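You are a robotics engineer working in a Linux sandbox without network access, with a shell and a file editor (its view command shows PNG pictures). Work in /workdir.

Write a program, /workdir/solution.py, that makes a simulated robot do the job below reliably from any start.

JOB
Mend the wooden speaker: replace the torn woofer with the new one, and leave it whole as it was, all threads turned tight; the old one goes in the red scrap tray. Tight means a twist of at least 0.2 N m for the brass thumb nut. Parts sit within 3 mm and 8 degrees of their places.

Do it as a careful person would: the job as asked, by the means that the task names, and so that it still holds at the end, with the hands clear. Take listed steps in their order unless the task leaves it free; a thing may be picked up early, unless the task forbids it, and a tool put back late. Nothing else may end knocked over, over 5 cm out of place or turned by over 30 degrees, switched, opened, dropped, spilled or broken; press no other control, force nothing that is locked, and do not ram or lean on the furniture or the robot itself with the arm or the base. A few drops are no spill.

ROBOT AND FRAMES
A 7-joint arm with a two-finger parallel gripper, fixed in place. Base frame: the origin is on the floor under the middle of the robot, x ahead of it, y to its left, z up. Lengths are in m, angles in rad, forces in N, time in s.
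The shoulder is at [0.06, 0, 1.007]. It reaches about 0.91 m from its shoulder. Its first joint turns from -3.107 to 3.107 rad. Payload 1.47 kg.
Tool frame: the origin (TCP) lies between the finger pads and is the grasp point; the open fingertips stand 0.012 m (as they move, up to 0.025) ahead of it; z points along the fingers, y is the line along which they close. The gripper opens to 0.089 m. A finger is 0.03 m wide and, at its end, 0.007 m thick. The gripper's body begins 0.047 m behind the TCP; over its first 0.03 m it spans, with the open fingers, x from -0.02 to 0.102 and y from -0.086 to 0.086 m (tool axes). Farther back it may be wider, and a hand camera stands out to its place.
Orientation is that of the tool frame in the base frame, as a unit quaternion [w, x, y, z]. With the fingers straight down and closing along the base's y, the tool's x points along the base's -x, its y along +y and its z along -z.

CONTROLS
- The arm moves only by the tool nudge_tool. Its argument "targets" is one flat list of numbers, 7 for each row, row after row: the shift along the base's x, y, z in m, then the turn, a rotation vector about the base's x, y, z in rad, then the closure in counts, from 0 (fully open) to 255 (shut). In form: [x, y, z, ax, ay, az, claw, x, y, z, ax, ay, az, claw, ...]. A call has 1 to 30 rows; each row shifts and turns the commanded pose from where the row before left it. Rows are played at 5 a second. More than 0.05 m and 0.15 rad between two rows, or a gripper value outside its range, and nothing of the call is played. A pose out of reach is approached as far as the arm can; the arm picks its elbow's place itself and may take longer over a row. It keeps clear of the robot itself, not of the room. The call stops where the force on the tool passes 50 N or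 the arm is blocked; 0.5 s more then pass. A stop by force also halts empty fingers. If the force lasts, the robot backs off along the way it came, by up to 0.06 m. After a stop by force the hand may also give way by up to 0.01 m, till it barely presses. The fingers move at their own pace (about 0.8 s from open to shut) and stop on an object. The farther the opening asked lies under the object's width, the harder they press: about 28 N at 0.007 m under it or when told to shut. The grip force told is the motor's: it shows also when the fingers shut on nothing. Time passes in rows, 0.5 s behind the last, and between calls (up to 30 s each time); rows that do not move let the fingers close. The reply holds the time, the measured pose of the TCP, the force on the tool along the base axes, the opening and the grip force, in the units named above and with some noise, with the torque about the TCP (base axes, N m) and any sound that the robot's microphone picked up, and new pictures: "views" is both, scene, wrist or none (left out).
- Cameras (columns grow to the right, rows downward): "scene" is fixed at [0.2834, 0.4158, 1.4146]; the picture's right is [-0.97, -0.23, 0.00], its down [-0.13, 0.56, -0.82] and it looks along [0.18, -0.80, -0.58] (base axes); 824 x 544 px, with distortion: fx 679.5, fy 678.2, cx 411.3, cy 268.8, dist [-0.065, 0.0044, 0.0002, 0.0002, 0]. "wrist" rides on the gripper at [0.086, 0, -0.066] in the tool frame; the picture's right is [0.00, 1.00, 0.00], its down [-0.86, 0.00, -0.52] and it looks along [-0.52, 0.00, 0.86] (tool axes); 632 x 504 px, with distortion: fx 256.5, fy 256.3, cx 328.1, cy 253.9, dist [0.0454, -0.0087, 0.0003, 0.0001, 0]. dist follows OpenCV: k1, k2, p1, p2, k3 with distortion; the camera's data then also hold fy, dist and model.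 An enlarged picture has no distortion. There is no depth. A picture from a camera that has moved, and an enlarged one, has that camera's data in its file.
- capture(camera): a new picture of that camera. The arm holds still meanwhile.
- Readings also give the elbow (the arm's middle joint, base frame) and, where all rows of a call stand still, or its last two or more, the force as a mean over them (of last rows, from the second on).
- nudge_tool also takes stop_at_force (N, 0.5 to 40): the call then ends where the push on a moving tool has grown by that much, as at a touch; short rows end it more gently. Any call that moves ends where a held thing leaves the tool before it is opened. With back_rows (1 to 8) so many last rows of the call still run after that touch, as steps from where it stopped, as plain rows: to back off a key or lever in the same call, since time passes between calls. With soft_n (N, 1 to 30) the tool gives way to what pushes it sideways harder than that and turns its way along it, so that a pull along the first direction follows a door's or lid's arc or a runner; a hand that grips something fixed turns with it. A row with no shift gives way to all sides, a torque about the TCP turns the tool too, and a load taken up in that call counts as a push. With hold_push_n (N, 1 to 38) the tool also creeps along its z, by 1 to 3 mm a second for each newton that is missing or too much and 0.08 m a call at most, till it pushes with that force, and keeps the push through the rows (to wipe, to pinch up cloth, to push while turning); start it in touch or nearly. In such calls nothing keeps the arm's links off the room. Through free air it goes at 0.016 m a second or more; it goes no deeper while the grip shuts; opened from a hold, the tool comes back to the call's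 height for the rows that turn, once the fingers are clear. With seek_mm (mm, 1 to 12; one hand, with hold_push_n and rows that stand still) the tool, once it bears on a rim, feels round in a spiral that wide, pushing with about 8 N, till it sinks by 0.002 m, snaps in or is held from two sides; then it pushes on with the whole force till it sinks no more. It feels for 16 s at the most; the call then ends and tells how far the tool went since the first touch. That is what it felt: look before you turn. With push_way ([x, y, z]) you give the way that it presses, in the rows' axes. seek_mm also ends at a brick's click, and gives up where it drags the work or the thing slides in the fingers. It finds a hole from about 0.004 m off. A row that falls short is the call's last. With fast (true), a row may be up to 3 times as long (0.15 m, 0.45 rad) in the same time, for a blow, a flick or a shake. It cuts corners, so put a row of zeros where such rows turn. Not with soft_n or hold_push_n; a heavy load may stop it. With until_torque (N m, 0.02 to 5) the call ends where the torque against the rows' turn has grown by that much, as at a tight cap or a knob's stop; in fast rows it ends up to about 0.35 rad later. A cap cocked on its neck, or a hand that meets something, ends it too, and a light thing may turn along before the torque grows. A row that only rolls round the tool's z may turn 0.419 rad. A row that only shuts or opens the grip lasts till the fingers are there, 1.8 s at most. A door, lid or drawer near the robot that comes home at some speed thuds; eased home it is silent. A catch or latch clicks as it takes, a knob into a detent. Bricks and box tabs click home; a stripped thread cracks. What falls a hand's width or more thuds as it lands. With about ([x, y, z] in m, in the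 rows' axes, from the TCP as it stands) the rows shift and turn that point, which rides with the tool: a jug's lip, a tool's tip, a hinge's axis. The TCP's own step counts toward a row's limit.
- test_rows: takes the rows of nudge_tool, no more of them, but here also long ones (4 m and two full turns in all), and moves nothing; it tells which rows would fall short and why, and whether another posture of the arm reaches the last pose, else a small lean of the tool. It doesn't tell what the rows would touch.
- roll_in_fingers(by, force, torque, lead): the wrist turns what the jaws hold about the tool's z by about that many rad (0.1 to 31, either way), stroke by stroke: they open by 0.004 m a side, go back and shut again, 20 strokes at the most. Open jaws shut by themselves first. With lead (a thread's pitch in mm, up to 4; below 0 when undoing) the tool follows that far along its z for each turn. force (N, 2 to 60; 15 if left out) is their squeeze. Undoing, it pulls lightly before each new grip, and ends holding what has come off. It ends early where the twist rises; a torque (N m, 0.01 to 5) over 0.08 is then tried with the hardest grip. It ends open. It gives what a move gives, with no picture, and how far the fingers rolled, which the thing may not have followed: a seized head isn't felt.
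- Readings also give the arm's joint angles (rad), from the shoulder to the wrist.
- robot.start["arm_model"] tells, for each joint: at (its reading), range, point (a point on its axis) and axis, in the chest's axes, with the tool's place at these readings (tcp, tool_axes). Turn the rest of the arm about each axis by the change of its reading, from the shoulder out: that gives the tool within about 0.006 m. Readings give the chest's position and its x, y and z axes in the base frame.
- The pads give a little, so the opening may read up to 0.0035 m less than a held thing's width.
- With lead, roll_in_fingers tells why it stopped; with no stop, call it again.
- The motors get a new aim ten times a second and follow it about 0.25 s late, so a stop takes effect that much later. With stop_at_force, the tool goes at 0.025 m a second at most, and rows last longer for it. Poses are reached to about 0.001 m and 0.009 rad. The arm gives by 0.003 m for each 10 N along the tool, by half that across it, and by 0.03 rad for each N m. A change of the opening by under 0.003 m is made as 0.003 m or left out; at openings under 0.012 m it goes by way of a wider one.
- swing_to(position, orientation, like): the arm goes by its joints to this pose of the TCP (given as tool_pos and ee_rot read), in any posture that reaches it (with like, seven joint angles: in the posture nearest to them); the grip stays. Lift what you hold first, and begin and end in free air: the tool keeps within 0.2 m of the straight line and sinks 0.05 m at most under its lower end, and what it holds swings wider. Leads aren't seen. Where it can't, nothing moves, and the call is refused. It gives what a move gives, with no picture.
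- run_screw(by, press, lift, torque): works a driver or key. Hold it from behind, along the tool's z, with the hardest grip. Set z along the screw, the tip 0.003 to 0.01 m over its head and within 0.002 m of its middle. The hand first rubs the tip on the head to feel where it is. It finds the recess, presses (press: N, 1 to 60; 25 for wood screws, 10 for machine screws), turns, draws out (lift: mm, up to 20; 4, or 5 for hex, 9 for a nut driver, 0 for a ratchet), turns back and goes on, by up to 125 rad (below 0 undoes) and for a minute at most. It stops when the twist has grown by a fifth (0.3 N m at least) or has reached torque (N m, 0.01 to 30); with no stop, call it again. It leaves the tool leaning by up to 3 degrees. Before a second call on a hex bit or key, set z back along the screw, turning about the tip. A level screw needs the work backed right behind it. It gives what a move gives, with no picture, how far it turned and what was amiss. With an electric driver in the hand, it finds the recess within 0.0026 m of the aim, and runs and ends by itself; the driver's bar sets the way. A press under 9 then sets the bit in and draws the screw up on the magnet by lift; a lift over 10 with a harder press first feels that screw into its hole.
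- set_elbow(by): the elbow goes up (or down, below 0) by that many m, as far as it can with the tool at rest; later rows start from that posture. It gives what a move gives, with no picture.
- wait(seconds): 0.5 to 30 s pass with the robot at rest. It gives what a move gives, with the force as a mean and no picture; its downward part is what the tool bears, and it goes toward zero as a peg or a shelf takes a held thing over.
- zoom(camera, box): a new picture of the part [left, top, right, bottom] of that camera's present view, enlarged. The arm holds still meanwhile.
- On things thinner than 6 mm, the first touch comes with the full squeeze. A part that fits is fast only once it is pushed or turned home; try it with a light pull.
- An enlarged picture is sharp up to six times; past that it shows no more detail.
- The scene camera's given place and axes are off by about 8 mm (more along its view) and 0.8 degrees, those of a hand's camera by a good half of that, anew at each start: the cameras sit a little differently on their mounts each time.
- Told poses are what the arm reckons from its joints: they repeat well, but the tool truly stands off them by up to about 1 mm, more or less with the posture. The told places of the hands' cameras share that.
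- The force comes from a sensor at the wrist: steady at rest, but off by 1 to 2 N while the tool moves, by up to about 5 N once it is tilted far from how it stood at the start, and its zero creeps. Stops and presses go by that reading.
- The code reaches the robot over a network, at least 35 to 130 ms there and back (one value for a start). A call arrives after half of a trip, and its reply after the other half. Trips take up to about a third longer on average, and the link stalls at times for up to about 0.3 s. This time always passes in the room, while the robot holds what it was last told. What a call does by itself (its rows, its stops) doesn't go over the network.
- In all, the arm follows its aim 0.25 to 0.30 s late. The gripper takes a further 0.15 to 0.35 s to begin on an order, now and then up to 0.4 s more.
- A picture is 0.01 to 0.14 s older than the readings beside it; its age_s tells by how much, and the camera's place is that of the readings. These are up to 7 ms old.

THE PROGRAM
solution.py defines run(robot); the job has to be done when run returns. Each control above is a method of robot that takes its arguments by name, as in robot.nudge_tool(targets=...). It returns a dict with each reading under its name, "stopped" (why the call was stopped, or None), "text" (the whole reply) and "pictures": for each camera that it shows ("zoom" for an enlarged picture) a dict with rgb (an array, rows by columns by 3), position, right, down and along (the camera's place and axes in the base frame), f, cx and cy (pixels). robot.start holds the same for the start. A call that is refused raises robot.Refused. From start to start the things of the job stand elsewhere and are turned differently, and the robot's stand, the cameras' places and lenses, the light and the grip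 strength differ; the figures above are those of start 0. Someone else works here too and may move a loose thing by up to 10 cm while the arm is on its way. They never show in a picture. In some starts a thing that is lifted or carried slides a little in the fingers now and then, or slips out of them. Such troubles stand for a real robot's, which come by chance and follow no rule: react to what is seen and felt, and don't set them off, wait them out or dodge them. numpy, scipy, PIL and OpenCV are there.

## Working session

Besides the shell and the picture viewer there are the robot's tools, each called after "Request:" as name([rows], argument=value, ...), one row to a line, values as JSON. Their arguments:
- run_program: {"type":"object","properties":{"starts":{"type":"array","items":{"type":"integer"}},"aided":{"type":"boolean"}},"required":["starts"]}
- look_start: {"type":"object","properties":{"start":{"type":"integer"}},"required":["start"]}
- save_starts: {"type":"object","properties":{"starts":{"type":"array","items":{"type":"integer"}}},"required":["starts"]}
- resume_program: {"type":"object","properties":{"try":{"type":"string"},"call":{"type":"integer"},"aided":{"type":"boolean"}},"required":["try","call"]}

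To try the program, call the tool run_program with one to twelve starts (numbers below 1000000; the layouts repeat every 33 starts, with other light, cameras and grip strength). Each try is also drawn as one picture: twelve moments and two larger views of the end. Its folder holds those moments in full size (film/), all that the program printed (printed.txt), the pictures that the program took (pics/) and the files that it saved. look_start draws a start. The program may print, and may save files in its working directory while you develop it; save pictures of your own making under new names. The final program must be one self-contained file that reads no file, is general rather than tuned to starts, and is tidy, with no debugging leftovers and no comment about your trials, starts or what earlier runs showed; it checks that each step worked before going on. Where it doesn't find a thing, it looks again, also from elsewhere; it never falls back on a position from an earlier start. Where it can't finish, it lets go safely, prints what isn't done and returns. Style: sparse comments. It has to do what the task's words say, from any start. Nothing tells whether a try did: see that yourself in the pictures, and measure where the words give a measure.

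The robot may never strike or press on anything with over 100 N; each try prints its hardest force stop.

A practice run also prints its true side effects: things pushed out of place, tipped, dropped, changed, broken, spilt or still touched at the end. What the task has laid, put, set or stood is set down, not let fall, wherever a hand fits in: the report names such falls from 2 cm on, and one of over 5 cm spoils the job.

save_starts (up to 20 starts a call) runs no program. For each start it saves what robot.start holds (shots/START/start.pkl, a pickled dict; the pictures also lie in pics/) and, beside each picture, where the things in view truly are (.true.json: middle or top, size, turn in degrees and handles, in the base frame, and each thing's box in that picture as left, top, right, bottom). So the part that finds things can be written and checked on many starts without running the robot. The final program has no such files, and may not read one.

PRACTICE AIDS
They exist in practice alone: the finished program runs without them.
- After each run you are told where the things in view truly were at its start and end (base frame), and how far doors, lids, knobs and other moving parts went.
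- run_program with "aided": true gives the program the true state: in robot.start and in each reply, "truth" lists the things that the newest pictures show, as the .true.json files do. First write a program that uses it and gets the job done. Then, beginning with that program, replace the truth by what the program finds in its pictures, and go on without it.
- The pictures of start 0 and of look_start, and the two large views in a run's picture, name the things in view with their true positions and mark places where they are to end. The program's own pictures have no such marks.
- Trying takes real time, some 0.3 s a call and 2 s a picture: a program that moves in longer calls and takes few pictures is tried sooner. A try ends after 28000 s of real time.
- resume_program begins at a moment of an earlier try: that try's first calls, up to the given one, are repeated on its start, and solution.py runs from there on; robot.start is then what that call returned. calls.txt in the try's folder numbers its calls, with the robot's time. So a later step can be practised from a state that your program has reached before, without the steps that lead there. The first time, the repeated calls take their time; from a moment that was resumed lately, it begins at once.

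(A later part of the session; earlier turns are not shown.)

Request:
run_program(starts=[1,16,0,8], aided=true)

```text
start 1: the program ran to its end; ended at 88 s after 47 calls; force stops 0; side effects: none; picture: runs/015_start1/film.png
truly, at the start (base frame, m): speaker cabinet middle [0.594, 0.079, 0.796], turned -43.0 degrees; woofer middle [0.864, 0.179, 0.774], turned -115.0 degrees; clamp ring middle [0.568, 0.104, 0.832], turned -43.0 degrees; brass thumb nut middle [0.521, 0.053, 0.845], turned -43.0 degrees; brass thumb nut middle [0.615, 0.154, 0.845], turned -43.0 degrees; red terminal cap middle [0.613, 0.037, 0.836], turned -43.0 degrees; black terminal cap middle [0.637, 0.064, 0.836], turned -43.0 degrees; wire guard middle [0.594, 0.079, 0.852], turned -43.0 degrees; torn woofer middle [0.58, 0.092, 0.806], turned -43.0 degrees; scrap tray top [0.569, 0.364, 0.744], turned -45.0 degrees; red scrap tray middle [0.569, 0.364, 0.755], turned -45.0 degrees
truly, at the end (base frame, m): speaker cabinet middle [0.594, 0.079, 0.796], turned -43.0 degrees; woofer middle [0.864, 0.179, 0.774], turned -115.0 degrees; clamp ring middle [0.568, 0.104, 0.832], turned -43.0 degrees; brass thumb nut middle [0.521, 0.053, 0.845], turned -43.0 degrees; brass thumb nut middle [0.615, 0.154, 0.845], turned -43.0 degrees; red terminal cap middle [0.613, 0.037, 0.836], turned -43.0 degrees; black terminal cap middle [0.637, 0.064, 0.836], turned -43.0 degrees; wire guard middle [0.27, 0.4, 0.768], turned 40.0 degrees; torn woofer middle [0.58, 0.092, 0.806], turned -43.0 degrees; scrap tray top [0.569, 0.364, 0.744], turned -45.0 degrees; blue channel board middle [0.309, 0.61, 0.756], turned -45.0 degrees; green channel board middle [0.264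, 0.656, 0.756], turned -45.0 degrees; red scrap tray middle [0.569, 0.364, 0.755], turned -45.0 degrees; needle meter middle [0.378, 0.69, 0.751], turned -45.0 degrees; yellow fader cap middle [0.328, 0.726, 0.746], turned -45.0 degrees
done

start 16: the program ran to its end; ended at 57 s after 29 calls; force stops 0; side effects: none; picture: runs/015_start16/film.png
truly, at the start (base frame, m): speaker cabinet middle [0.706, -0.045, 0.796], turned -27.0 degrees; woofer middle [0.802, 0.131, 0.774], turned 133.0 degrees; clamp ring middle [0.674, -0.029, 0.832], turned -27.0 degrees; brass thumb nut middle [0.643, -0.091, 0.845], turned -27.0 degrees; brass thumb nut middle [0.705, 0.032, 0.845], turned -27.0 degrees; red terminal cap middle [0.736, -0.081, 0.836], turned -27.0 degrees; black terminal cap middle [0.752, -0.048, 0.836], turned -27.0 degrees; wire guard middle [0.706, -0.045, 0.852], turned -27.0 degrees; torn woofer middle [0.689, -0.037, 0.806], turned -27.0 degrees; scrap tray top [0.64, 0.293, 0.744], turned -45.0 degrees; red scrap tray middle [0.64, 0.293, 0.755], turned -45.0 degrees; blue channel board middle [0.38, 0.54, 0.756], turned -45.0 degrees; green channel board middle [0.334, 0.585, 0.756], turned -45.0 degrees; needle meter middle [0.449, 0.619, 0.751], turned -45.0 degrees
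truly, at the end (base frame, m): speaker cabinet middle [0.706, -0.045, 0.796], turned -27.0 degrees; woofer middle [0.802, 0.131, 0.774], turned 133.0 degrees; clamp ring middle [0.674, -0.029, 0.832], turned -27.0 degrees; brass thumb nut middle [0.643, -0.091, 0.845], turned -27.0 degrees; brass thumb nut middle [0.705, 0.032, 0.845], turned -27.0 degrees; red terminal cap middle [0.736, -0.081, 0.836], turned -27.0 degrees; black terminal cap middle [0.752, -0.048, 0.836], turned -27.0 degrees; wire guard middle [0.706, -0.045, 0.852], turned -27.0 degrees; torn woofer middle [0.689, -0.037, 0.806], turned -27.0 degrees; scrap tray top [0.64, 0.293, 0.744], turned -45.0 degrees
FAILED Unfinished('the cabinet was not found')

start 0: the program ran to its end; ended at 44 s after 25 calls; force stops 0; side effects: none; picture: runs/015_start0/film.png
truly, at the start (base frame, m): speaker cabinet middle [0.344, -0.394, 0.796], turned -88.0 degrees; woofer middle [0.614, -0.434, 0.774], turned -86.0 degrees; clamp ring middle [0.343, -0.358, 0.832], turned -88.0 degrees; brass thumb nut middle [0.274, -0.36, 0.845], turned -88.0 degrees; brass thumb nut middle [0.412, -0.356, 0.845], turned -88.0 degrees; red terminal cap middle [0.327, -0.437, 0.836], turned -88.0 degrees; black terminal cap middle [0.363, -0.436, 0.836], turned -88.0 degrees; wire guard middle [0.344, -0.394, 0.852], turned -88.0 degrees; torn woofer middle [0.344, -0.375, 0.806], turned -88.0 degrees; scrap tray top [0.56, -0.145, 0.744], turned -90.0 degrees
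truly, at the end (base frame, m): speaker cabinet middle [0.344, -0.394, 0.796], turned -88.0 degrees; woofer middle [0.614, -0.434, 0.774], turned -86.0 degrees; clamp ring middle [0.343, -0.358, 0.832], turned -88.0 degrees; brass thumb nut middle [0.274, -0.36, 0.845], turned -88.0 degrees; brass thumb nut middle [0.412, -0.356, 0.845], turned -88.0 degrees; red terminal cap middle [0.327, -0.437, 0.836], turned -88.0 degrees; black terminal cap middle [0.363, -0.436, 0.836], turned -88.0 degrees; wire guard middle [0.344, -0.394, 0.852], turned -88.0 degrees; torn woofer middle [0.344, -0.375, 0.806], turned -88.0 degrees; scrap tray top [0.56, -0.145, 0.744], turned -90.0 degrees
FAILED Unfinished('the cabinet was not found')

start 8: the program ran to its end; ended at 160 s after 69 calls; force stops 0; side effects: none; picture: runs/015_start8/film.png
truly, at the start (base frame, m): speaker cabinet middle [0.674, 0.044, 0.796], turned -42.0 degrees; woofer middle [0.918, 0.083, 0.774], turned 162.0 degrees; clamp ring middle [0.647, 0.067, 0.832], turned -42.0 degrees; brass thumb nut middle [0.602, 0.016, 0.845], turned -42.0 degrees; brass thumb nut middle [0.693, 0.119, 0.845], turned -42.0 degrees; red terminal cap middle [0.694, 0.002, 0.836], turned -42.0 degrees; black terminal cap middle [0.718, 0.029, 0.836], turned -42.0 degrees; wire guard middle [0.674, 0.044, 0.852], turned -42.0 degrees; torn woofer middle [0.66, 0.056, 0.806], turned -42.0 degrees; scrap tray top [0.64, 0.364, 0.744], turned -45.0 degrees; blue channel board middle [0.38, 0.61, 0.756], turned -45.0 degrees; green channel board middle [0.334, 0.656, 0.756], turned -45.0 degrees; red scrap tray middle [0.64, 0.364, 0.755], turned -45.0 degrees; needle meter middle [0.449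, 0.69, 0.751], turned -45.0 degrees
truly, at the end (base frame, m): speaker cabinet middle [0.674, 0.044, 0.796], turned -42.0 degrees; woofer middle [0.918, 0.083, 0.774], turned 162.0 degrees; clamp ring middle [0.647, 0.067, 0.832], turned -42.0 degrees; brass thumb nut middle [0.602, 0.016, 0.845], turned -42.0 degrees; brass thumb nut middle [0.693, 0.119, 0.845], turned -42.0 degrees; red terminal cap middle [0.694, 0.002, 0.836], turned -42.0 degrees; black terminal cap middle [0.718, 0.029, 0.836], turned -42.0 degrees; wire guard middle [0.674, 0.044, 0.852], turned -42.0 degrees; torn woofer middle [0.66, 0.056, 0.806], turned -42.0 degrees; scrap tray top [0.64, 0.364, 0.744], turned -45.0 degrees; red scrap tray middle [0.64, 0.364, 0.755], turned -45.0 degrees; speaker leaflet middle [0.979, 0.396, 0.873], turned -65.0 degrees; body sleeve middle [1.068, -0.106, 0.775], turned -45.0 degrees
FAILED Unfinished('the cabinet was not found')
```

```bash
cd /workdir; for s in 1 16; do cat runs/015_start$s/log.txt; done; grep -h "calib1\|cabinet \[\|hold\|lower" runs/015_start[08]/log.txt; tail -3 runs/015_start1/calls.txt | cut -c1-150
```

```text
   0     0 == step 0 survey
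  11    18 spot_in cabinet (0.5907 0.0840 0.7344 y-43.1 t0.0) 0.51
  14    27 calib view (0.5856 0.0757 0.7354 y-43.0 t0.0) 0.57 [-0.35  0.36  0.55  1.66 -0.2   1.17 -0.71]
  17    33 calib view (0.5974 0.0701 0.7358 y-43.0 t0.3) 0.53 [-0.59  0.17  0.73  1.93 -0.13  1.09 -2.25]
  21    44 calib view (0.6026 0.0817 0.7359 y-43.1 t0.2) 0.54 [-0.17  0.17  0.37  1.88 -0.07  1.1   2.4 ]
  24    51 calib view (0.5907 0.0877 0.7354 y-43.1 t0.1) 0.53 [-0.26  0.41  0.55  1.6  -0.23  1.19  0.99]
  24    51 calib0 [   4.6    -4.58   -7.81   -0.8     3.3    -7.1   594.16   78.83  740.   -743.49] 0.507139670058554
  24    51 calib1 [   4.55   -5.21   -7.68   -3.4     3.7    -6.64  594.23   78.8   740.   -744.38]
  24    51 cabinet [-0.09 -0.15 -0.19 mm | 0.0 -0.0 0.0 deg] 0.5 0.56
  24    51 cabinet [0.04 0.14 0.04 mm | -0.0 -0.0 0.0 deg] 0.59 0.53
  24    51 cabinet [0.07 -0.02 0.19 mm | -0.0 -0.0 0.0 deg] 0.53 0.53
  24    51 cabinet [-0.05 0.01 -0.14 mm | 0.0 0.0 0.0 deg] 0.53 0.53
  24    51 spot_in scrap tray (0.5686 0.3633 0.7395 y135.2 t0.0) 0.68
  24    51 spot_in new woofer (0.8712 0.1946 0.7396 y-114.8 t0.0) 0.72
  24    51 spot wire guard (0.2700 0.4000 0.7400 y40.0 t0.0) 0.02
  24    51 spot clamp ring (0.4250 0.2200 0.7400 y-40.0 t0.0) 0.02
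  24    51 spot new woofer (0.4500 0.5500 0.7400 y-140.0 t0.0) 0.02
  24    51 spot thumb nut (0.6650 0.2350 0.7400 y-20.0 t0.0) 0.02
  24    51 spot thumb nut (0.6750 -0.1200 0.7400 y-60.0 t0.0) 0.02
  24    51 spot red cap (0.7350 -0.0700 0.7400 y-50.0 t0.0) 0.02
  24    51 spot black cap (0.7250 -0.1600 0.7400 y-60.0 t0.0) 0.02
  24    51 == step 1 take_off wire guard
  27    59 cabinet [-0.16 -0.16 -0.22 mm | -0.0 -0.0 -0.1 deg] 0.59 0.48
  27    59 inspect wire guard [-0.44 -0.24 -0.29 mm | 0.5 0.3 -0.0 deg] 0.55 true-est [0.34 0.35 0.79] yaw -0.3 tilt 0
  38    72 grasp wire guard [-0.23 0.09 0.10 mm | 0.2 0.3 0.3 deg] 0.0 w0.0296 F[ 0.  -0.3  0. ] T[0.02 0.09 0.16] j7 1.03 
  39    74    ! nudge_tool  heard: pop
  39    74 lift w0.0296 F[-0.1 -0.2 -1.6] T[ 0.02 -0.02  0.  ] j7 1.02 heard: pop
  41    75 hold wire guard [-0.16 0.03 -0.27 mm | 0.3 0.1 -0.0 deg] 0.54 true-est [ 0.18  0.48 -0.13] yaw -0.3 tilt 0
  43    80 hold wire guard [-0.01 0.15 0.04 mm | -0.5 0.1 0.0 deg] 0.62 true-est [-0.32 -0.32 -0.37] yaw 0.1 tilt 0
  45    85 lower [ 0.13 -0.83  0.47] w0.0296 F[ 0.1 -0.3 -1.4] T[ 0.05  0.02 -0.01] j7 0.67 stopped in row 7: FORCE
  47    88 == end
   0     0 == step 0 survey
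  11    16 spot_in cabinet (0.6981 -0.0438 0.7380 y-26.4 t0.0) 0.3
  19    33 spot_in cabinet (0.6981 -0.0438 0.7380 y-26.4 t0.0) 0.3
  29    57 spot_in cabinet (0.6981 -0.0438 0.7380 y-26.4 t0.0) 0.3
  29    57 Traceback (most recent call last):
  File "solution.py", line 1219, in run
    (job.attempt(step, *parts) if hasattr(job, 'attempt') else step(*parts))
                                                               ~~~~^^^^^^^^
  File "solution.py", line 845, in survey
    raise Unfinished(missing + " was not found")
<run_path>.Unfinished: the cabinet was not found

45 85.0 s nudge_tool
46 86.5 s nudge_tool
47 88.0 s nudge_tool
```

```bash
cd /workdir && ls && ls runs && cat build.sh && wc -l src/*.py && cat src/a_core.py src/b_parts.py
```

```text
__pycache__
base.py
body.py
build.sh
cal1.pkl
dv.py
found.pkl
geo.py
lay.py
m.png
m2.png
m_scene.png
mont.py
pics
runs
shots
solution.py
src
start0
t1.py
t10.py
t11.py
t12.py
t13.py
t2.py
t3.py
t4.py
t5.py
t6.py
t7.py
t8.py
t9.py
vis.py
x4.pkl
x_survey.py
003_start1
004_start1
005_start1
006_start1
007_start1
008_start1
009_start1
010_start1
011_start1
012_start0
012_start1
012_start10
012_start11
012_start2
012_start3
012_start4
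012_start5
012_start6
012_start7
012_start8
012_start9
013_start12
013_start13
013_start14
013_start15
013_start16
013_start17
013_start18
013_start19
013_start20
013_start21
013_start22
013_start23
014_start24
014_start25
014_start26
014_start27
014_start28
014_start29
014_start30
014_start31
014_start32
015_start0
015_start1
015_start16
015_start8
#!/bin/bash
# build.sh final | dev [STOP] [run_folder step]
cd /workdir
if [ "$1" = final ]; then cat src/[a-y]_*.py | grep -v '#dbg$' > solution.py
else cat src/[a-z]_*.py > solution.py
  [ -n "$2" ] && sed -i "s/^STOP = None/STOP = $2/" solution.py
  [ -n "$3" ] && sed -i "s/^RESUME = None/RESUME = ('$3', $4)/" solution.py
fi
python -m py_compile solution.py && wc -l solution.py
  120 src/a_core.py
   98 src/b_parts.py
  146 src/c_view.py
  132 src/d_arm.py
  141 src/e_eye.py
   81 src/f_bench.py
  426 src/g_job.py
   79 src/z_dev.py
 1223 total
"""Replace the torn woofer of the wooden speaker and put the speaker together again."""
from dataclasses import dataclass, replace

import cv2
import numpy as np
from scipy import ndimage
from scipy.optimize import least_squares
from scipy.spatial.transform import Rotation

TABLE = 0.74
SHOULDER = np.array([0.06, 0.0, 1.007])
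MM = 0.001
SIDES = (1, -1)


class Unfinished(Exception):
    """The job cannot go on."""


class Retry(Exception):
    """A step went wrong in a way that a fresh look and a fresh grip may mend."""


# ---------------------------------------------------------------- frames

def wrap(angle):
    return (angle + np.pi) % (2 * np.pi) - np.pi


def frame(shift=(0, 0, 0), turn=(0, 0, 0)):
    T = np.eye(4)
    T[:3, :3] = Rotation.from_rotvec(turn).as_matrix()
    T[:3, 3] = shift
    return T


def level(x, y, z, yaw=0.0):
    return frame((x, y, z), (0, 0, yaw))


def raised(T, dz):
    return frame((0, 0, dz)) @ T


def moved_to(T, position):
    return frame(np.asarray(position) - T[:3, 3]) @ T


def inv(T):
    return np.linalg.inv(T)


def apply(T, points):
    return np.asarray(points, float) @ T[:3, :3].T + T[:3, 3]


def turn_of(T):
    return Rotation.from_matrix(T[:3, :3]).as_rotvec()


def yaw_of(T):
    return np.arctan2(T[1, 0], T[0, 0])


def tilt_of(T):
    return np.arccos(min(1.0, abs(T[2, 2])))


def gap(A, B):
    return np.linalg.norm(A[:2, 3] - B[:2, 3])


def bearing(p):
    return np.arctan2(p[..., 1] - SHOULDER[1], p[..., 0] - SHOULDER[0])


def radius(p):
    return np.hypot(p[..., 0] - SHOULDER[0], p[..., 1] - SHOULDER[1])


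def polar(r, angle, z):
    return np.array([SHOULDER[0] + r * np.cos(angle), SHOULDER[1] + r * np.sin(angle), z])


def hand(position, yaw, lean=0.0):
    """Tool pose with the fingers down, x along yaw, and the tips swung towards x by lean."""
    return level(*position, yaw) @ frame(turn=(np.pi, 0, 0)) @ frame(turn=(0, lean, 0))


# ---------------------------------------------------------------- shapes
# A shape is an array of edge points: place (3), direction (3), the signed radius for the
# outline of a round rod, and a flag for edges that show only on the side facing the camera.

def circle(x, y, z, r, n, front=False):
    a = (np.arange(n) + 0.5) / n * 2 * np.pi
    return np.stack([x + r * np.cos(a), y + r * np.sin(a), z + 0 * a,
                     -np.sin(a), np.cos(a), 0 * a, 0 * a, front + 0 * a], 1)


def line(p, q, n, r=0.0):
    p, q = np.array(p, float), np.array(q, float)
    places = p + (np.arange(n)[:, None] + 0.5) / n * (q - p)
    return np.hstack([places, np.tile([*(q - p) / np.linalg.norm(q - p), r, 0], (n, 1))])


def rod(p, q, n, r):
    return np.vstack([line(p, q, n, r), line(p, q, n, -r)])


def oblong(a, b, z, corner, n):
    return join(*[line((corner - a, s * b, z), (a - corner, s * b, z), n) for s in SIDES],
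                *[line((s * a, corner - b, z), (s * a, b - corner, z), int(n * b / a)) for s in SIDES])


def join(*shapes):
    return np.vstack(shapes)


def placed(T, shape):
    return np.hstack([apply(T, shape[:, :3]), shape[:, 3:6] @ T[:3, :3].T, shape[:, 6:]])


# ---------------------------------------------------------------- the speaker's parts
# Each part's frame lies at the middle of its foot; the cabinet's x points to the tweeter.

BORE = -0.036
STUD = 0.069
POST = (0.042, 0.018)
TWEETER = (0.086, 0, 0.084)
PITCH = 1 * MM


@dataclass(eq=False)
class Part:
    name: str
    shape: np.ndarray
    rings: tuple                # centre and radii of the circles that it is first found by
    repeat: float               # the turn after which it looks the same, 0 if it is round
    size: tuple                 # half length, half width and height
    grip: tuple = (0, 0, 0)     # where the TCP goes
    yaws: tuple = (0, np.pi)    # the ways the hand may face on it, best first
    width: float = 0.0
    opening: float = 0.0
    seat: np.ndarray = None     # its place in the cabinet
    mesh: float = 0.0           # how far over its seat it meets its posts, studs or sockets
    push: float = 0.0           # the force that takes it home
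    colour: str = ""
    pose: np.ndarray = None     # where it was last seen
    spot: np.ndarray = None     # where it is laid aside

    def alike(self, T):
        """The poses in which it looks as it does at T."""
        return [T @ level(0, 0, 0, yaw) for yaw in np.arange(0, 6.28, self.repeat or np.pi / 12)]

    def grips(self):
        """Tool poses in the part's frame; the hand leans only as far as it has to."""
        for size in np.arange(0, 1.1 if self.name.endswith("woofer") else 0.45, 0.05):
            for lean in {size, -size}:
                corner = 0.025 * (np.cos(lean) - 1) + 0.014 * abs(np.sin(lean))
                for yaw in self.yaws:
                    yield level(*self.grip, yaw) @ hand((-0.014 * np.sin(lean), 0, corner), 0, lean)


def cabinet_part():
    shape = join(circle(*TWEETER, 0.026, 48), circle(*TWEETER, 0.0123, 20), oblong(0.12, 0.085, 0.081, 0.02, 16))
    return Part("cabinet", shape, (TWEETER, (0.026, 0.0123)), 2 * np.pi, (0.12, 0.085, 0.113))


def tray_part():
    shape = join(oblong(0.0875, 0.07, 0.03, 0.018, 14), oblong(0.0845, 0.067, 0.03, 0.018, 14))
    return Part("scrap tray", shape, ((0, 0, 0.02), ()), np.pi, (0.088, 0.07, 0.074))


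def guard_part():
    wires = [rod((-0.1, y, 0.0415), (0.1, y, 0.0415), 14, 0.0012) for y in np.linspace(-0.05, 0.05, 6)]
    bars = [join(rod((-0.1, s * 0.072, 0.0412), (0.1, s * 0.072, 0.0412), 18, 0.0023),
                 rod((s * 0.107, -0.064, 0.0412), (s * 0.107, 0.064, 0.0412), 18, 0.0023),
                 rod((0, s * 0.02, 0.0407), (0, s * 0.066, 0.0407), 6, 0.0019)) for s in SIDES]
    legs = [rod((a * 0.107, b * 0.072, 0.016), (a * 0.107, b * 0.072, 0.032), 3, 0.0025)
            for a in SIDES for b in SIDES]
    return Part("wire guard", join(*wires, *bars, *legs, circle(0, 0, 0.057, 0.011, 36)),
                ((0, 0, 0.057), (0.011,)), np.pi, (0.112, 0.077, 0.057), grip=(0, 0, 0.069),
                width=0.0296, opening=0.046, seat=level(0, 0, 0.083), mesh=0.009, push=26)


def cap_part(colour, side):
    shape = join(circle(0, 0, 0.0194, 0.0073, 24), circle(0, 0, 0, 0.008, 24, front=True),
                 rod((0, 0, 0.002), (0, 0, 0.017), 6, 0.008))
    return Part(colour + " cap", shape, ((0, 0, 0.0194), (0.0075,)), 0, (0.008, 0.008, 0.02),
                grip=(0.004, 0, 0.031), width=0.016, opening=0.028, seat=level(POST[0], side * POST[1], 0.086),
                mesh=0.012, push=20, colour=colour)


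def nut_part(side):
    shape = join(circle(0, 0, 0.014, 0.0124, 40), circle(0, 0, 0.014, 0.0033, 14))
    return Part("thumb nut", shape, ((0, 0, 0.014), (0.0124, 0.0033)), 0, (0.013, 0.013, 0.014),
                grip=(0, 0, 0.0275), width=0.0255, opening=0.038, seat=level(BORE, side * STUD, 0.098),
                mesh=0.015, push=4, colour="brass")


def ring_part():
    outer = circle(0, 0, 0.012, 0.0636, 90)
    ears = [join(circle(0, s * STUD, 0.012, 0.0036, 12), line((-0.01, s * 0.08, 0.012), (0.01, s * 0.08, 0.012), 8),
                 *[line((x, s * 0.065, 0.012), (x, s * 0.078, 0.012), 7) for x in (-0.012, 0.012)]) for s in SIDES]
    return Part("clamp ring", join(outer[abs(outer[:, 0]) > 0.014], circle(0, 0, 0.012, 0.0497, 70), *ears),
                ((0, 0, 0.012), (0.0636, 0.0497)), np.pi, (0.064, 0.08, 0.012), grip=(-0.0555, 0, 0.0275),
                yaws=(np.pi / 2, -np.pi / 2), width=0.016, opening=0.028, seat=level(BORE, 0, 0.086),
                mesh=0.027, push=5)


def woofer_part(name):
    tab = [join(circle(0.078, s * POST[1], 0.054, 0.0072, 16), circle(0.078, s * POST[1], 0.054, 0.0036, 10),
                line((0.056, s * 0.027, 0.054), (0.087, s * 0.027, 0.054), 10)) for s in SIDES]
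    shape = join(circle(0, 0, 0.0523, 0.04, 70), circle(0, 0, 0.054, 0.056, 70), *tab,
                 line((0.089, -0.025, 0.054), (0.089, 0.025, 0.054), 14))
    return Part(name, shape, ((0, 0, 0.053), (0.04, 0.056)), 2 * np.pi, (0.089, 0.056, 0.069), grip=(0, 0, 0.071),
                yaws=tuple(sorted(np.arange(-12, 12) * np.pi / 12, key=abs)), width=0.022, opening=0.04,
                seat=level(BORE, 0, 0.032), mesh=0.05, push=6)
```

```bash
cd /workdir && cat src/c_view.py src/d_arm.py
```

```text
# ---------------------------------------------------------------- pictures

def gripper_blocks(opening):
    """Corners of convex blocks, in the tool frame, that cover the fingers and the gripper's body."""
    y, tip = opening / 2, finger_length(opening) + 0.001
    levels = [[(tip, 0.016, y, y + 0.009), (tip - 0.042, 0.016, y, y + 0.014)],
              [(tip - 0.036, 0.016, y, y + 0.02), (tip - 0.058, 0.02, y - 0.006, y + 0.032),
               (-0.05, 0.022, 0.0, y + 0.04)]]
    fingers = [[(s * x, side * b, z) for z, x, *across in block for b in across for s in SIDES]
               for block in levels for side in SIDES]
    body = [(x, s * 0.06, z) for x in (-0.04, 0.026) for s in SIDES for z in (-0.046, -0.07)]
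    return [*fingers, body]


def finger_length(opening):
    return np.interp(opening, (0.03, 0.045, 0.07, 0.089), (0.025, 0.0235, 0.019, 0.012))


class View:
    """A picture of the hand's camera with the tool pose it was taken from."""

    def __init__(self, picture, tool, opening, mount):
        self.tool = tool
        self.rgb = np.ascontiguousarray(picture["rgb"], np.uint8)
        self.focal = np.array([picture["f"], picture.get("fy", picture["f"])], float)
        self.centre = np.array([picture["cx"], picture["cy"]], float)
        self.dist = np.array(picture.get("dist", np.zeros(5)), float)
        self.size = np.array(self.rgb.shape[1::-1])
        self.tone = cv2.GaussianBlur((self.rgb / np.float32(255)) ** np.float32(0.7), (0, 0), 0.9)
        slope = np.linalg.norm(self.tone[1:, ::3] - self.tone[:-1, ::3], axis=2)
        self.grain = max(float(np.percentile(slope, 40)), 0.002)
        self.fields = {}
        self.opening = opening
        self.mask(mount)

    def mask(self, mount):
        self.clear = np.zeros(self.rgb.shape[:2], np.uint8)
        self.clear[3:-3, 3:-3] = 1
        for block in gripper_blocks(self.opening):
            corners = apply(inv(mount), block)
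            u = corners[:, :2] / np.maximum(corners[:, 2:], 0.004) * self.focal + self.centre
            cv2.fillConvexPoly(self.clear, cv2.convexHull(u.astype(np.int32)), 0)

    def pixels(self, points):
        depth = np.maximum(points[..., 2], 1e-4)
        x, y = points[..., 0] / depth, points[..., 1] / depth
        k1, k2, p1, p2, _ = self.dist
        rr = x * x + y * y
        gain = 1 + rr * (k1 + rr * k2)
        u = np.stack([x * gain + 2 * p1 * x * y + p2 * (rr + 2 * x * x),
                      y * gain + 2 * p2 * x * y + p1 * (rr + 2 * y * y)], -1)
        return np.where((rr < 3)[..., None], u * self.focal + self.centre, -1000.0)

    def outline(self, shape, T):
        """Pixels, normals and pixels per metre of a shape; T (or a stack) leads into the camera."""
        turn = np.swapaxes(T[..., :3, :3], -1, -2)
        points = shape[:, :3] @ turn + T[..., None, :3, 3]
        ways = shape[:, 3:6] @ turn
        if shape[:, 6].any():
            side = np.cross(ways, points)
            points = points + side * shape[:, 6:7] / (np.linalg.norm(side, axis=-1, keepdims=True) + 1e-9)
        u = self.pixels(points)
        along = self.pixels(points + 1e-4 * ways) - u
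        along /= np.linalg.norm(along, axis=-1, keepdims=True) + 1e-12
        return u, along[..., ::-1] * (-1, 1), self.focal[0] / np.maximum(points[..., 2], 0.02)

    def shown(self, shape, T, u):
        """Which points of a shape are in the picture, clear of the gripper and not turned away."""
        outward = np.cross(shape[:, 3:6], (0, 0, 1))
        eye = -np.einsum("...ji,...j->...i", T[..., :3, :3], T[..., :3, 3])
        facing = ((eye[..., None, :] - shape[:, :3]) * outward).sum(-1) > 0
        return (facing | (shape[:, 7] == 0)) & (self.sample(self.clear, u) > 0)

    def sample(self, image, u):
        flat = u.reshape(-1, u.shape[-2], 2).astype(np.float32)
        values = cv2.remap(image, flat[..., 0], flat[..., 1], cv2.INTER_LINEAR)
        return values.reshape(u.shape[:-1] + image.shape[2:])

    def edges(self, shape, T, span):
        """The edge next to each point of the shape, sought within span metres along its normal."""
        u, normal, scale = self.outline(shape, T)
        width = np.clip(span * scale, 1.5, 40)[:, None]
        steps = np.arange(-np.ceil(width.max()) - 1, np.ceil(width.max()) + 1.1, 0.5)
        track = u[:, None] + steps[:, None] * normal[:, None]
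        along = (normal[:, ::-1] * (1, -1))[:, None]
        profile = sum(self.sample(self.tone, track + k * along) for k in (-2, -1, 0, 1, 2)) / 5
        slope = np.linalg.norm(profile[:, 2:] - profile[:, :-2], axis=2)
        before, here, after, steps = slope[:, :-2], slope[:, 1:-1], slope[:, 2:], steps[2:-2]
        peak = (here >= before) & (here > after) & (here > 1.5 * self.grain) & (abs(steps) <= width)
        peak &= (self.sample(self.clear, track[:, 2:-2]) > 0) & self.shown(shape, T, u)[:, None]
        best = np.argmax(peak * np.sqrt(here) * np.exp(-(steps / width) ** 2), 1)
        pick = np.arange(len(best)), best
        bend = np.minimum(before[pick] - 2 * here[pick] + after[pick], -1e-9)
        offset = steps[best] + np.clip(0.25 * (before[pick] - after[pick]) / bend, -0.5, 0.5)
        return u + offset[:, None] * normal, normal, scale, peak[pick]

    def match(self, shape, T, blur=0):
        """How well the picture's edges run along the part of the shape that shows, up to 1."""
        if blur not in self.fields:
            field = edge_field(self.tone, self.grain)
            self.fields[blur] = cv2.GaussianBlur(field, (0, 0), blur) if blur else field
        u, normal, _ = self.outline(shape, T)
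        field, shown = self.sample(self.fields[blur], u), self.shown(shape, T, u)
        nx, ny = normal[..., 0], normal[..., 1]
        agreement = field[..., 0] * (nx * nx - ny * ny) + field[..., 1] * 2 * nx * ny
        return (agreement * shown).sum(-1) / (0.75 * shown.sum(-1) + 0.25 * len(shape))


def edge_field(tone, grain):
    """Edge directions as doubled angles, of length near 1 on the crest of a clear edge."""
    gx = cv2.Sobel(tone, cv2.CV_32F, 1, 0, scale=0.125)
    gy = cv2.Sobel(tone, cv2.CV_32F, 0, 1, scale=0.125)
    xx, yy, xy = (gx * gx).sum(2), (gy * gy).sum(2), (gx * gy).sum(2)
    power = xx + yy
    norm = 0.5 * power + 0.5 * cv2.dilate(power, np.ones((5, 5), np.uint8)) + (2 * grain) ** 2
    return np.dstack([(xx - yy) / norm, 2 * xy / norm]).astype(np.float32)


def fit(sights, start, sigma, spans):
    """Robust least squares on edge distances. sights: (view, shape, params -> pose in camera)."""
    start, sigma = np.array(start, float), np.array(sigma, float)
    x = start.copy()
    for span in spans:
        found = [view.edges(shape, pose(x), span) for view, shape, pose in sights]

        def misses(x):
            return np.concatenate([
                (((view.outline(shape, pose(x))[0] - u) * normal).sum(1) / scale)[ok]
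                for (view, shape, pose), (u, normal, scale, ok) in zip(sights, found)])

        pixel = np.concatenate([1 / scale[ok] for _, _, scale, ok in found])
        if len(pixel) < 8:
            break
        slack = np.maximum(span / 4, 0.6 * pixel)
        miss = misses(x)
        J = np.stack([(misses(x + 1e-5 * e) - miss) / 1e-5 for e in np.eye(len(x))], 1)
        step = np.zeros(len(x))
        for _ in range(8):
            left = (miss + J @ step) / slack
            weight = 1 / (2 * slack * (1 + left ** 2)) ** 2
            step = -np.linalg.solve((J.T * weight) @ J + np.diag(sigma ** -2),
                                    (J.T * weight) @ miss + (x - start) / sigma ** 2)
        x = x + step
    return x



# ---------------------------------------------------------------- the arm

FULL_OPENING = 0.089
REACH = 0.642
ROLL_LIMIT = 2.7


def stretch(T):
    """How far the arm has to stretch from the shoulder for this tool pose."""
    wrist = T[..., :3, 3] - 0.247 * T[..., :3, 2] - SHOULDER
    along = (wrist * T[..., :3, 2]).sum(-1)
    return np.hypot(along, np.sqrt(np.maximum((wrist ** 2).sum(-1) - along ** 2, 0)) - 0.076)


def within_reach(T):
    while stretch(T) > REACH + 0.003 and radius(T[:3, 3]) > 0.3:
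        T = moved_to(T, polar(radius(T[:3, 3]) - 0.002, bearing(T[:3, 3]), T[2, 3]))
    return T


def heading(T):
    return np.arctan2(T[..., 0, 1], -T[..., 1, 1])


def roll_of(T):
    """About the angle of the arm's last joint."""
    return wrap(bearing(T[..., :3, 3]) - heading(T))


def workable(T, lift):
    """Whether the hand can stand at T and go straight up from there."""
    lean = np.hypot(T[..., 0, 2], T[..., 1, 2])
    return ((np.maximum(stretch(T), stretch(raised(T, lift))) < REACH) & (abs(roll_of(T)) < ROLL_LIMIT)
            & (radius(T[..., :3, 3]) > 0.3 + 0.3 * lean))


def straight(A, B, step=0.04):
    shift, turn = B[:3, 3] - A[:3, 3], turn_of(B @ inv(A))
    n = int(max(1, np.ceil(np.linalg.norm(shift) / step), np.ceil(np.linalg.norm(turn) / 0.13)))
    return [moved_to(frame(turn=turn * k / n) @ A, A[:3, 3] + shift * k / n) for k in range(1, n + 1)]


def arc(A, B):
    """Poses from A to B round the shoulder, with the last joint kept in its range."""
    a, b = (np.array([radius(T[:3, 3]), bearing(T[:3, 3]), T[2, 3], roll_of(T),
                      *turn_of(inv(hand(T[:3, 3], heading(T))) @ T)]) for T in (A, B))
    d = b - a
    length = np.linalg.norm([d[0], d[1] * max(a[0], b[0]), d[2]])
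    turn = abs(d[1] - d[3]) + np.linalg.norm(d[4:])
    n = int(max(1, np.ceil(length / 0.038), np.ceil(turn / 0.125)))
    steps = [a + d * k / n for k in range(1, n + 1)]
    return [within_reach(hand(polar(*s[:3]), s[1] - s[3]) @ frame(turn=s[4:])) for s in steps]


class Arm:
    def __init__(self, robot):
        self.robot = robot
        self.claw = 0.0
        self.read(robot.start)

    def read(self, reply):
        w, x, y, z = reply["ee_rot"]
        self.tool = frame(reply["tool_pos"], Rotation.from_quat([x, y, z, w]).as_rotvec())
        self.force = np.array(reply["ft_force"])
        self.torque = np.array(reply["torque"])
        self.opening = reply["gripper_width"]
        self.joints = np.array(reply["joint angles"])
        self.stopped = reply["stopped"] or ""
        self.text = reply["text"]
        return not self.stopped

    @property
    def height(self):
        return self.tool[2, 3]

    def play(self, rows, **options):
        """Plays rows of shift and turn; False if the arm was stopped."""
        for first in range(0, len(rows), 30):
            targets = [float(v) for row in rows[first:first + 30] for v in (*row, self.claw)]
            if not self.read(self.robot.nudge_tool(targets=targets, **options)):
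                return False
        return True

    def follow(self, poses, step=0.045, **options):
        rows, last = [], self.tool
        for pose in poses:
            for T in straight(last, pose, step):
                rows.append([*(T[:3, 3] - last[:3, 3]), *turn_of(T @ inv(last))])
                last = T
        return self.play(rows, **options)

    def move(self, T, step=0.04, **options):
        return self.follow([T], step, **options)

    def rise(self, dz, step=0.02, **options):
        return self.move(within_reach(raised(self.tool, dz)), step, **options)

    def settle(self, T):
        for _ in range(4):
            if (np.linalg.norm(T[:3, 3] - self.tool[:3, 3]) < 0.2 * MM
                    and np.linalg.norm(turn_of(T @ inv(self.tool))) < 0.003):
                break
            if not self.move(T, 0.015):
                return False
        return True

    def travel(self, T, cruise):
        """Up to the cruising height, across, and down to T."""
        up, over = (within_reach(raised(P, max(0, cruise - P[2, 3]))) for P in (self.tool, T))
        return self.follow([up, up, *arc(up, over), over, within_reach(T)])

    def swing(self, T):
        x, y, z, w = Rotation.from_matrix(T[:3, :3]).as_quat()
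        like = [bearing(T[:3, 3]), 0.0, 0.0, 1.6, 0.0, 1.2, roll_of(T)]
        try:
            return self.read(self.robot.swing_to(position=T[:3, 3].tolist(), orientation=[w, x, y, z],
                                                 like=[float(q) for q in like]))
        except self.robot.Refused:
            return False

    def set_claw(self, opening):
        """The opening for the moves to come."""
        self.claw = float(np.clip(255 * (1 - opening / FULL_OPENING), 0, 255))

    def grip(self, opening):
        self.set_claw(opening)
        return self.play([np.zeros(6)])

    def rest(self, seconds=0.5):
        return self.read(self.robot.wait(seconds=seconds))
```

```bash
cd /workdir && cat src/e_eye.py src/f_bench.py
```

```text
# ---------------------------------------------------------------- finding things

def colour_of(rgb):
    red, green, blue = np.moveaxis(np.asarray(rgb, float) + 4, -1, 0)
    return {"red": (red > 1.75 * green) & (red > 1.6 * blue) & (green < 1.4 * blue),
            "brass": (green > 1.3 * blue) & (red > 0.95 * green) | (green > 235),
            "black": (red < 1.35 * green) & (green < 1.25 * blue) & (green < 150),
            "": red > 0}


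class Eye:
    """The hand's camera: its place on the gripper, and what its pictures show."""

    def __init__(self, arm):
        self.arm = arm
        picture = arm.robot.start["pictures"]["wrist"]
        camera = frame(picture["position"])
        camera[:3, :3] = Rotation.from_matrix(
            np.stack([picture["right"], picture["down"], picture["along"]], 1)).as_matrix()
        self.mount = inv(arm.tool) @ camera
        self.lens = View(picture, arm.tool, arm.opening, self.mount)

    def into(self, view, T=np.eye(4)):
        return inv(view.tool @ self.mount) @ T

    def look(self, points=None, margin=0.012):
        """A picture; enlarged round the given points if there are any."""
        arm, box = self.arm, None
        if points is not None:
            near = apply(self.into(arm), points)
            u = self.lens.pixels(near)
            u = u[(u[:, 0] > -999) & (near[:, 2] > 0.02)]
            if len(u):
                pad = margin * self.lens.focal[0] / np.median(near[:, 2])
                low, high = np.maximum(u.min(0) - pad, 0), np.minimum(u.max(0) + pad, self.lens.size)
                share = max(*(high - low) / self.lens.size, 0.2)
                if share < 0.75:
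                    size = share * self.lens.size
                    corner = np.clip((low + high - size) / 2, 0, self.lens.size - size)
                    box = [int(v) for v in (*corner, *corner + size)]
        reply = arm.robot.zoom(camera="wrist", box=box) if box else arm.robot.capture(camera="wrist")
        keep(reply, arm, self.mount)  #dbg
        return View(next(iter(reply["pictures"].values())), arm.tool, arm.opening, self.mount)

    def top_view(self, view, image, centre, span, cell):
        """The picture laid flat on the level of centre: grid points, values, and which are seen."""
        ticks = np.arange(-round(span / cell), round(span / cell) + 1) * cell
        grid = np.dstack([*np.meshgrid(ticks, ticks), np.zeros((len(ticks),) * 2)]) + centre
        u = view.pixels(apply(self.into(view), grid))
        return grid, view.sample(image, u), view.sample(view.clear, u) > 0

    def guesses(self, view, part, centre, span, count):
        """Likely places for the centre of a part's circles, at the height of centre."""
        radii = part.rings[1]
        distance = np.linalg.norm(apply(self.into(view), centre))
        cell = max(0.8 * distance / view.focal[0], min(radii[0] / 14, 2 * MM), span / 400)
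        grid, tone, seen = self.top_view(view, view.tone, centre, span + radii[0], cell)
        field = cv2.GaussianBlur(edge_field(tone, view.grain) * seen[..., None], (0, 0), 1.0)
        half = int(max(radii) / cell) + 2
        x, y = np.meshgrid(*[np.arange(-half, half + 1)] * 2)
        band = sum(np.maximum(0, 1 - abs(np.hypot(x, y) - r / cell)) for r in radii)
        angle = 2 * np.arctan2(y, x)
        votes = sum(cv2.filter2D(field[..., k], -1, band * wave(angle), borderType=cv2.BORDER_CONSTANT)
                    for k, wave in enumerate((np.cos, np.sin)))
        votes[np.linalg.norm(grid - centre, axis=2) > span] = 0
        peaks = (votes == ndimage.maximum_filter(votes, 7)) & (votes > 0)
        return grid[peaks][np.argsort(-votes[peaks])[:count]]

    def refine(self, views, shape, T, sigma, spans):
        """The pose near T that fits the pictures best; sigma: doubt in x, y, z and about them."""
        sights = [(view, shape, lambda x, C=self.into(view, T): C @ frame(x[:3], x[3:])) for view in views]
        x = fit(sights, np.zeros(6), np.maximum(sigma, 1e-6), spans)
        return T @ frame(x[:3], x[3:])

    def score(self, view, part, T):
        if part.colour:
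            (x, y, z), radii = part.rings
            u = view.pixels(apply(self.into(view, T), circle(x, y, z, 0.6 * radii[0], 16)[:, :3]))
            if not colour_of(np.median(view.sample(view.rgb, u), 0))[part.colour]:
                return 0.0
        return float(view.match(part.shape, self.into(view, T)))

    def search(self, view, part, near, span, count=6, barred=lambda T: False):
        """The best pose, and its score, of a part standing level at the height of near."""
        middle = np.array(part.rings[0])
        yaws = np.arange(0, part.repeat, 0.03) if part.repeat else [0.0]
        centre = np.array([*near[:2], near[2] + middle[2]])
        best = None, 0.0
        for place in self.guesses(view, part, centre, span, count):
            poses = np.array([level(*place, yaw) @ frame(-middle) for yaw in yaws])
            T = poses[np.argmax(view.match(part.shape, self.into(view, poses), 1.0))]
            if barred(T):
                continue
            size = min(part.size[0] / 4, 3 * MM)
            T = self.refine([view], part.shape, T, (4 * MM, 4 * MM, 2 * MM, 0, 0, 0.05 * bool(part.repeat)),
                            (size, size / 2, size / 3))
            score = self.score(view, part, T)
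            if score > best[1]:
                best = T, score
        return best

    def search_tray(self, view, tray, near, span):
        centre = np.array([*near[:2], TABLE + tray.rings[0][2]])
        grid, rgb, seen = self.top_view(view, view.rgb, centre, span + 0.12, 2 * MM)
        labels, count = ndimage.label(ndimage.binary_closing(colour_of(rgb)["red"] & seen, iterations=2))
        sizes = np.bincount(labels.ravel(), minlength=count + 1) * (2 * MM) ** 2
        best = None, 0.0
        for label in np.flatnonzero(sizes[1:] > 0.008) + 1:
            middle, (a, b), angle = cv2.minAreaRect(grid[labels == label][:, :2].astype(np.float32))
            if abs(max(a, b) - 2 * tray.size[0]) > 0.03 or abs(min(a, b) - 2 * tray.size[1]) > 0.03:
                continue
            T = level(*middle, TABLE, np.radians(angle + 90 * (b > a)))
            T = self.refine([view], tray.shape, T, (0.01, 0.01, 2 * MM, 0, 0, 0.1), (8 * MM, 4 * MM, 2 * MM))
            score = self.score(view, tray, T)
            if score > best[1]:
                best = T, score
        return best

    def calibrate(self, shape, sightings):
        """Finds the camera's true place on the hand, and a thing's pose, from several views of it."""
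        corners = np.array([(0.1 * a, 0.07 * b, 0.1) for a in SIDES for b in SIDES])
        seen = [apply(self.into(view, T), corners) for view, T in sightings]
        first = sightings[0][1]
        start = np.array([0] * 6 + [*first[:2, 3], TABLE, yaw_of(first)])
        sigma = np.array([0.01] * 3 + [0.015] * 3 + [0.03, 0.03, 0.2 * MM, 0.1])

        def pose(view):
            return lambda x: inv(view.tool @ self.mount @ frame(x[:3], x[3:6])) @ level(*x[6:])

        def misses(x):
            apart = [apply(pose(view)(x), corners) - points for (view, _), points in zip(sightings, seen)]
            return np.concatenate([np.ravel(apart) / MM, (x - start) / sigma])

        x = least_squares(misses, start, x_scale=sigma, loss="soft_l1").x
        log('calib0', x * 1000, np.abs(misses(x)[:-10]).max())  #dbg
        x = fit([(view, shape, pose(view)) for view, _ in sightings], x, sigma, np.array([2, 1, 0.7, 0.7]) * MM)
        log('calib1', x * 1000)  #dbg
        self.mount = self.mount @ frame(x[:3], x[3:6])
        return level(*x[6:])


# ---------------------------------------------------------------- room on the benches

CELL = 5 * MM
HAND_BODY = (-0.04, 0.13, 0.06)
GREEN_MAT = (-0.333, -0.13)


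def covers(T, points, back, front, side):
    local = apply(inv(level(*T[:3, 3], yaw_of(T))), points)
    return (local[..., 0] > back) & (local[..., 0] < front) & (abs(local[..., 1]) < side)


def footprint(part, T, points, margin):
    return covers(T, points, -part.size[0] - margin, part.size[0] + margin, part.size[1] + margin)


class Bench:
    """A map of the bare bench top, told by its colour, and of how high the rest may stand."""

    def __init__(self, eye, views, tray, things):
        hues = []
        for view in views:
            view.mask(eye.mount)
            self.grid, rgb, seen = eye.top_view(view, cv2.GaussianBlur(view.rgb, (0, 0), 1.2),
                                                np.array([*SHOULDER[:2], TABLE]), 0.95, CELL)
            hue = -np.diff(np.log(rgb + 4.0), axis=2)
            hues.append(np.where((seen & (rgb.max(2) < 246))[..., None], hue, np.inf))
        hues = np.array(hues)
        seen = np.isfinite(hues[..., 0])
        around = footprint(tray, tray.pose, self.grid, 0.05) & ~footprint(tray, tray.pose, self.grid, 0.015)
        wood = np.median(hues[seen & around], 0)
        votes = sum((np.linalg.norm(hues - hue, axis=3) < 0.07).sum(0) for hue in (wood, wood + GREEN_MAT))
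        labels, _ = ndimage.label(ndimage.binary_opening(votes > 0.45 * seen.sum(0), iterations=2))
        self.bare = (labels > 0) & (np.bincount(labels.ravel())[labels] * CELL ** 2 > 0.008)

        cells = np.argwhere(self.bare)[:, ::-1]
        behind = np.zeros(self.bare.shape, np.uint8)
        if len(cells):
            cv2.fillConvexPoly(behind, cv2.convexHull(np.vstack([cells, 4 * cells - 3 * (len(behind) // 2)])), 1)
        lumps = ndimage.binary_opening((behind > 0) & ~self.bare & seen.any(0), iterations=2)
        self.heights = 0.3 * lumps
        for thing in things:
            self.heights[footprint(thing, thing.pose, self.grid, 0.04)] = 0
        self.things = things

    def relief(self, without):
        heights = self.heights.copy()
        for thing in self.things:
            if thing is not without:
                here = footprint(thing, thing.pose, self.grid, 0.005)
                heights[here] = np.maximum(heights[here], thing.size[2])
        return heights

    def crowding(self, tool, part):
        """The area under the gripper's body on which something may stand too high."""
        return (covers(tool, self.grid, *HAND_BODY) & (self.relief(part) > tool[2, 3] + 0.043 - TABLE)).sum() * CELL ** 2

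    def find_spot(self, part, grip, near, taken, margin, farthest):
        """A pose for a part on bare bench, with room for the hand; taken: other parts and their poses."""
        busy = ~self.bare
        for other, T in taken:
            busy |= footprint(other, T, self.grid, 0.012)
        high = self.relief(part) > grip[2, 3] + 0.043
        half, best = len(self.grid) // 2, (np.inf, None)
        patch = self.grid[half - 45:half + 46, half - 45:half + 46] - self.grid[half, half]
        for yaw in np.arange(0, 2 * np.pi, np.pi / 18):
            T = level(0, 0, 0, yaw)
            base = footprint(part, T, patch, margin) | covers(T @ grip, patch, -0.018 - margin, 0.018 + margin,
                                                              part.opening / 2 + 0.012 + margin)
            blocked = sum(cv2.filter2D(np.float32(area), -1, np.float32(kernel))
                          for area, kernel in ((busy, base), (high, covers(T @ grip, patch, *HAND_BODY))))
            places = self.grid[(blocked < 0.5) & (radius(self.grid) < farthest)]
            tools = np.tile(T @ grip, (len(places), 1, 1))
            tools[:, :3, 3] += places
            cost = np.linalg.norm(places[:, :2] - near[:2, 3], axis=1) + 0.03 * abs(roll_of(tools) - roll_of(near))
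            cost[~workable(tools, 0.1)] = np.inf
            if len(cost) and cost.min() < best[0]:
                best = cost.min(), level(*places[np.argmin(cost)], yaw)
        return best[1]
```

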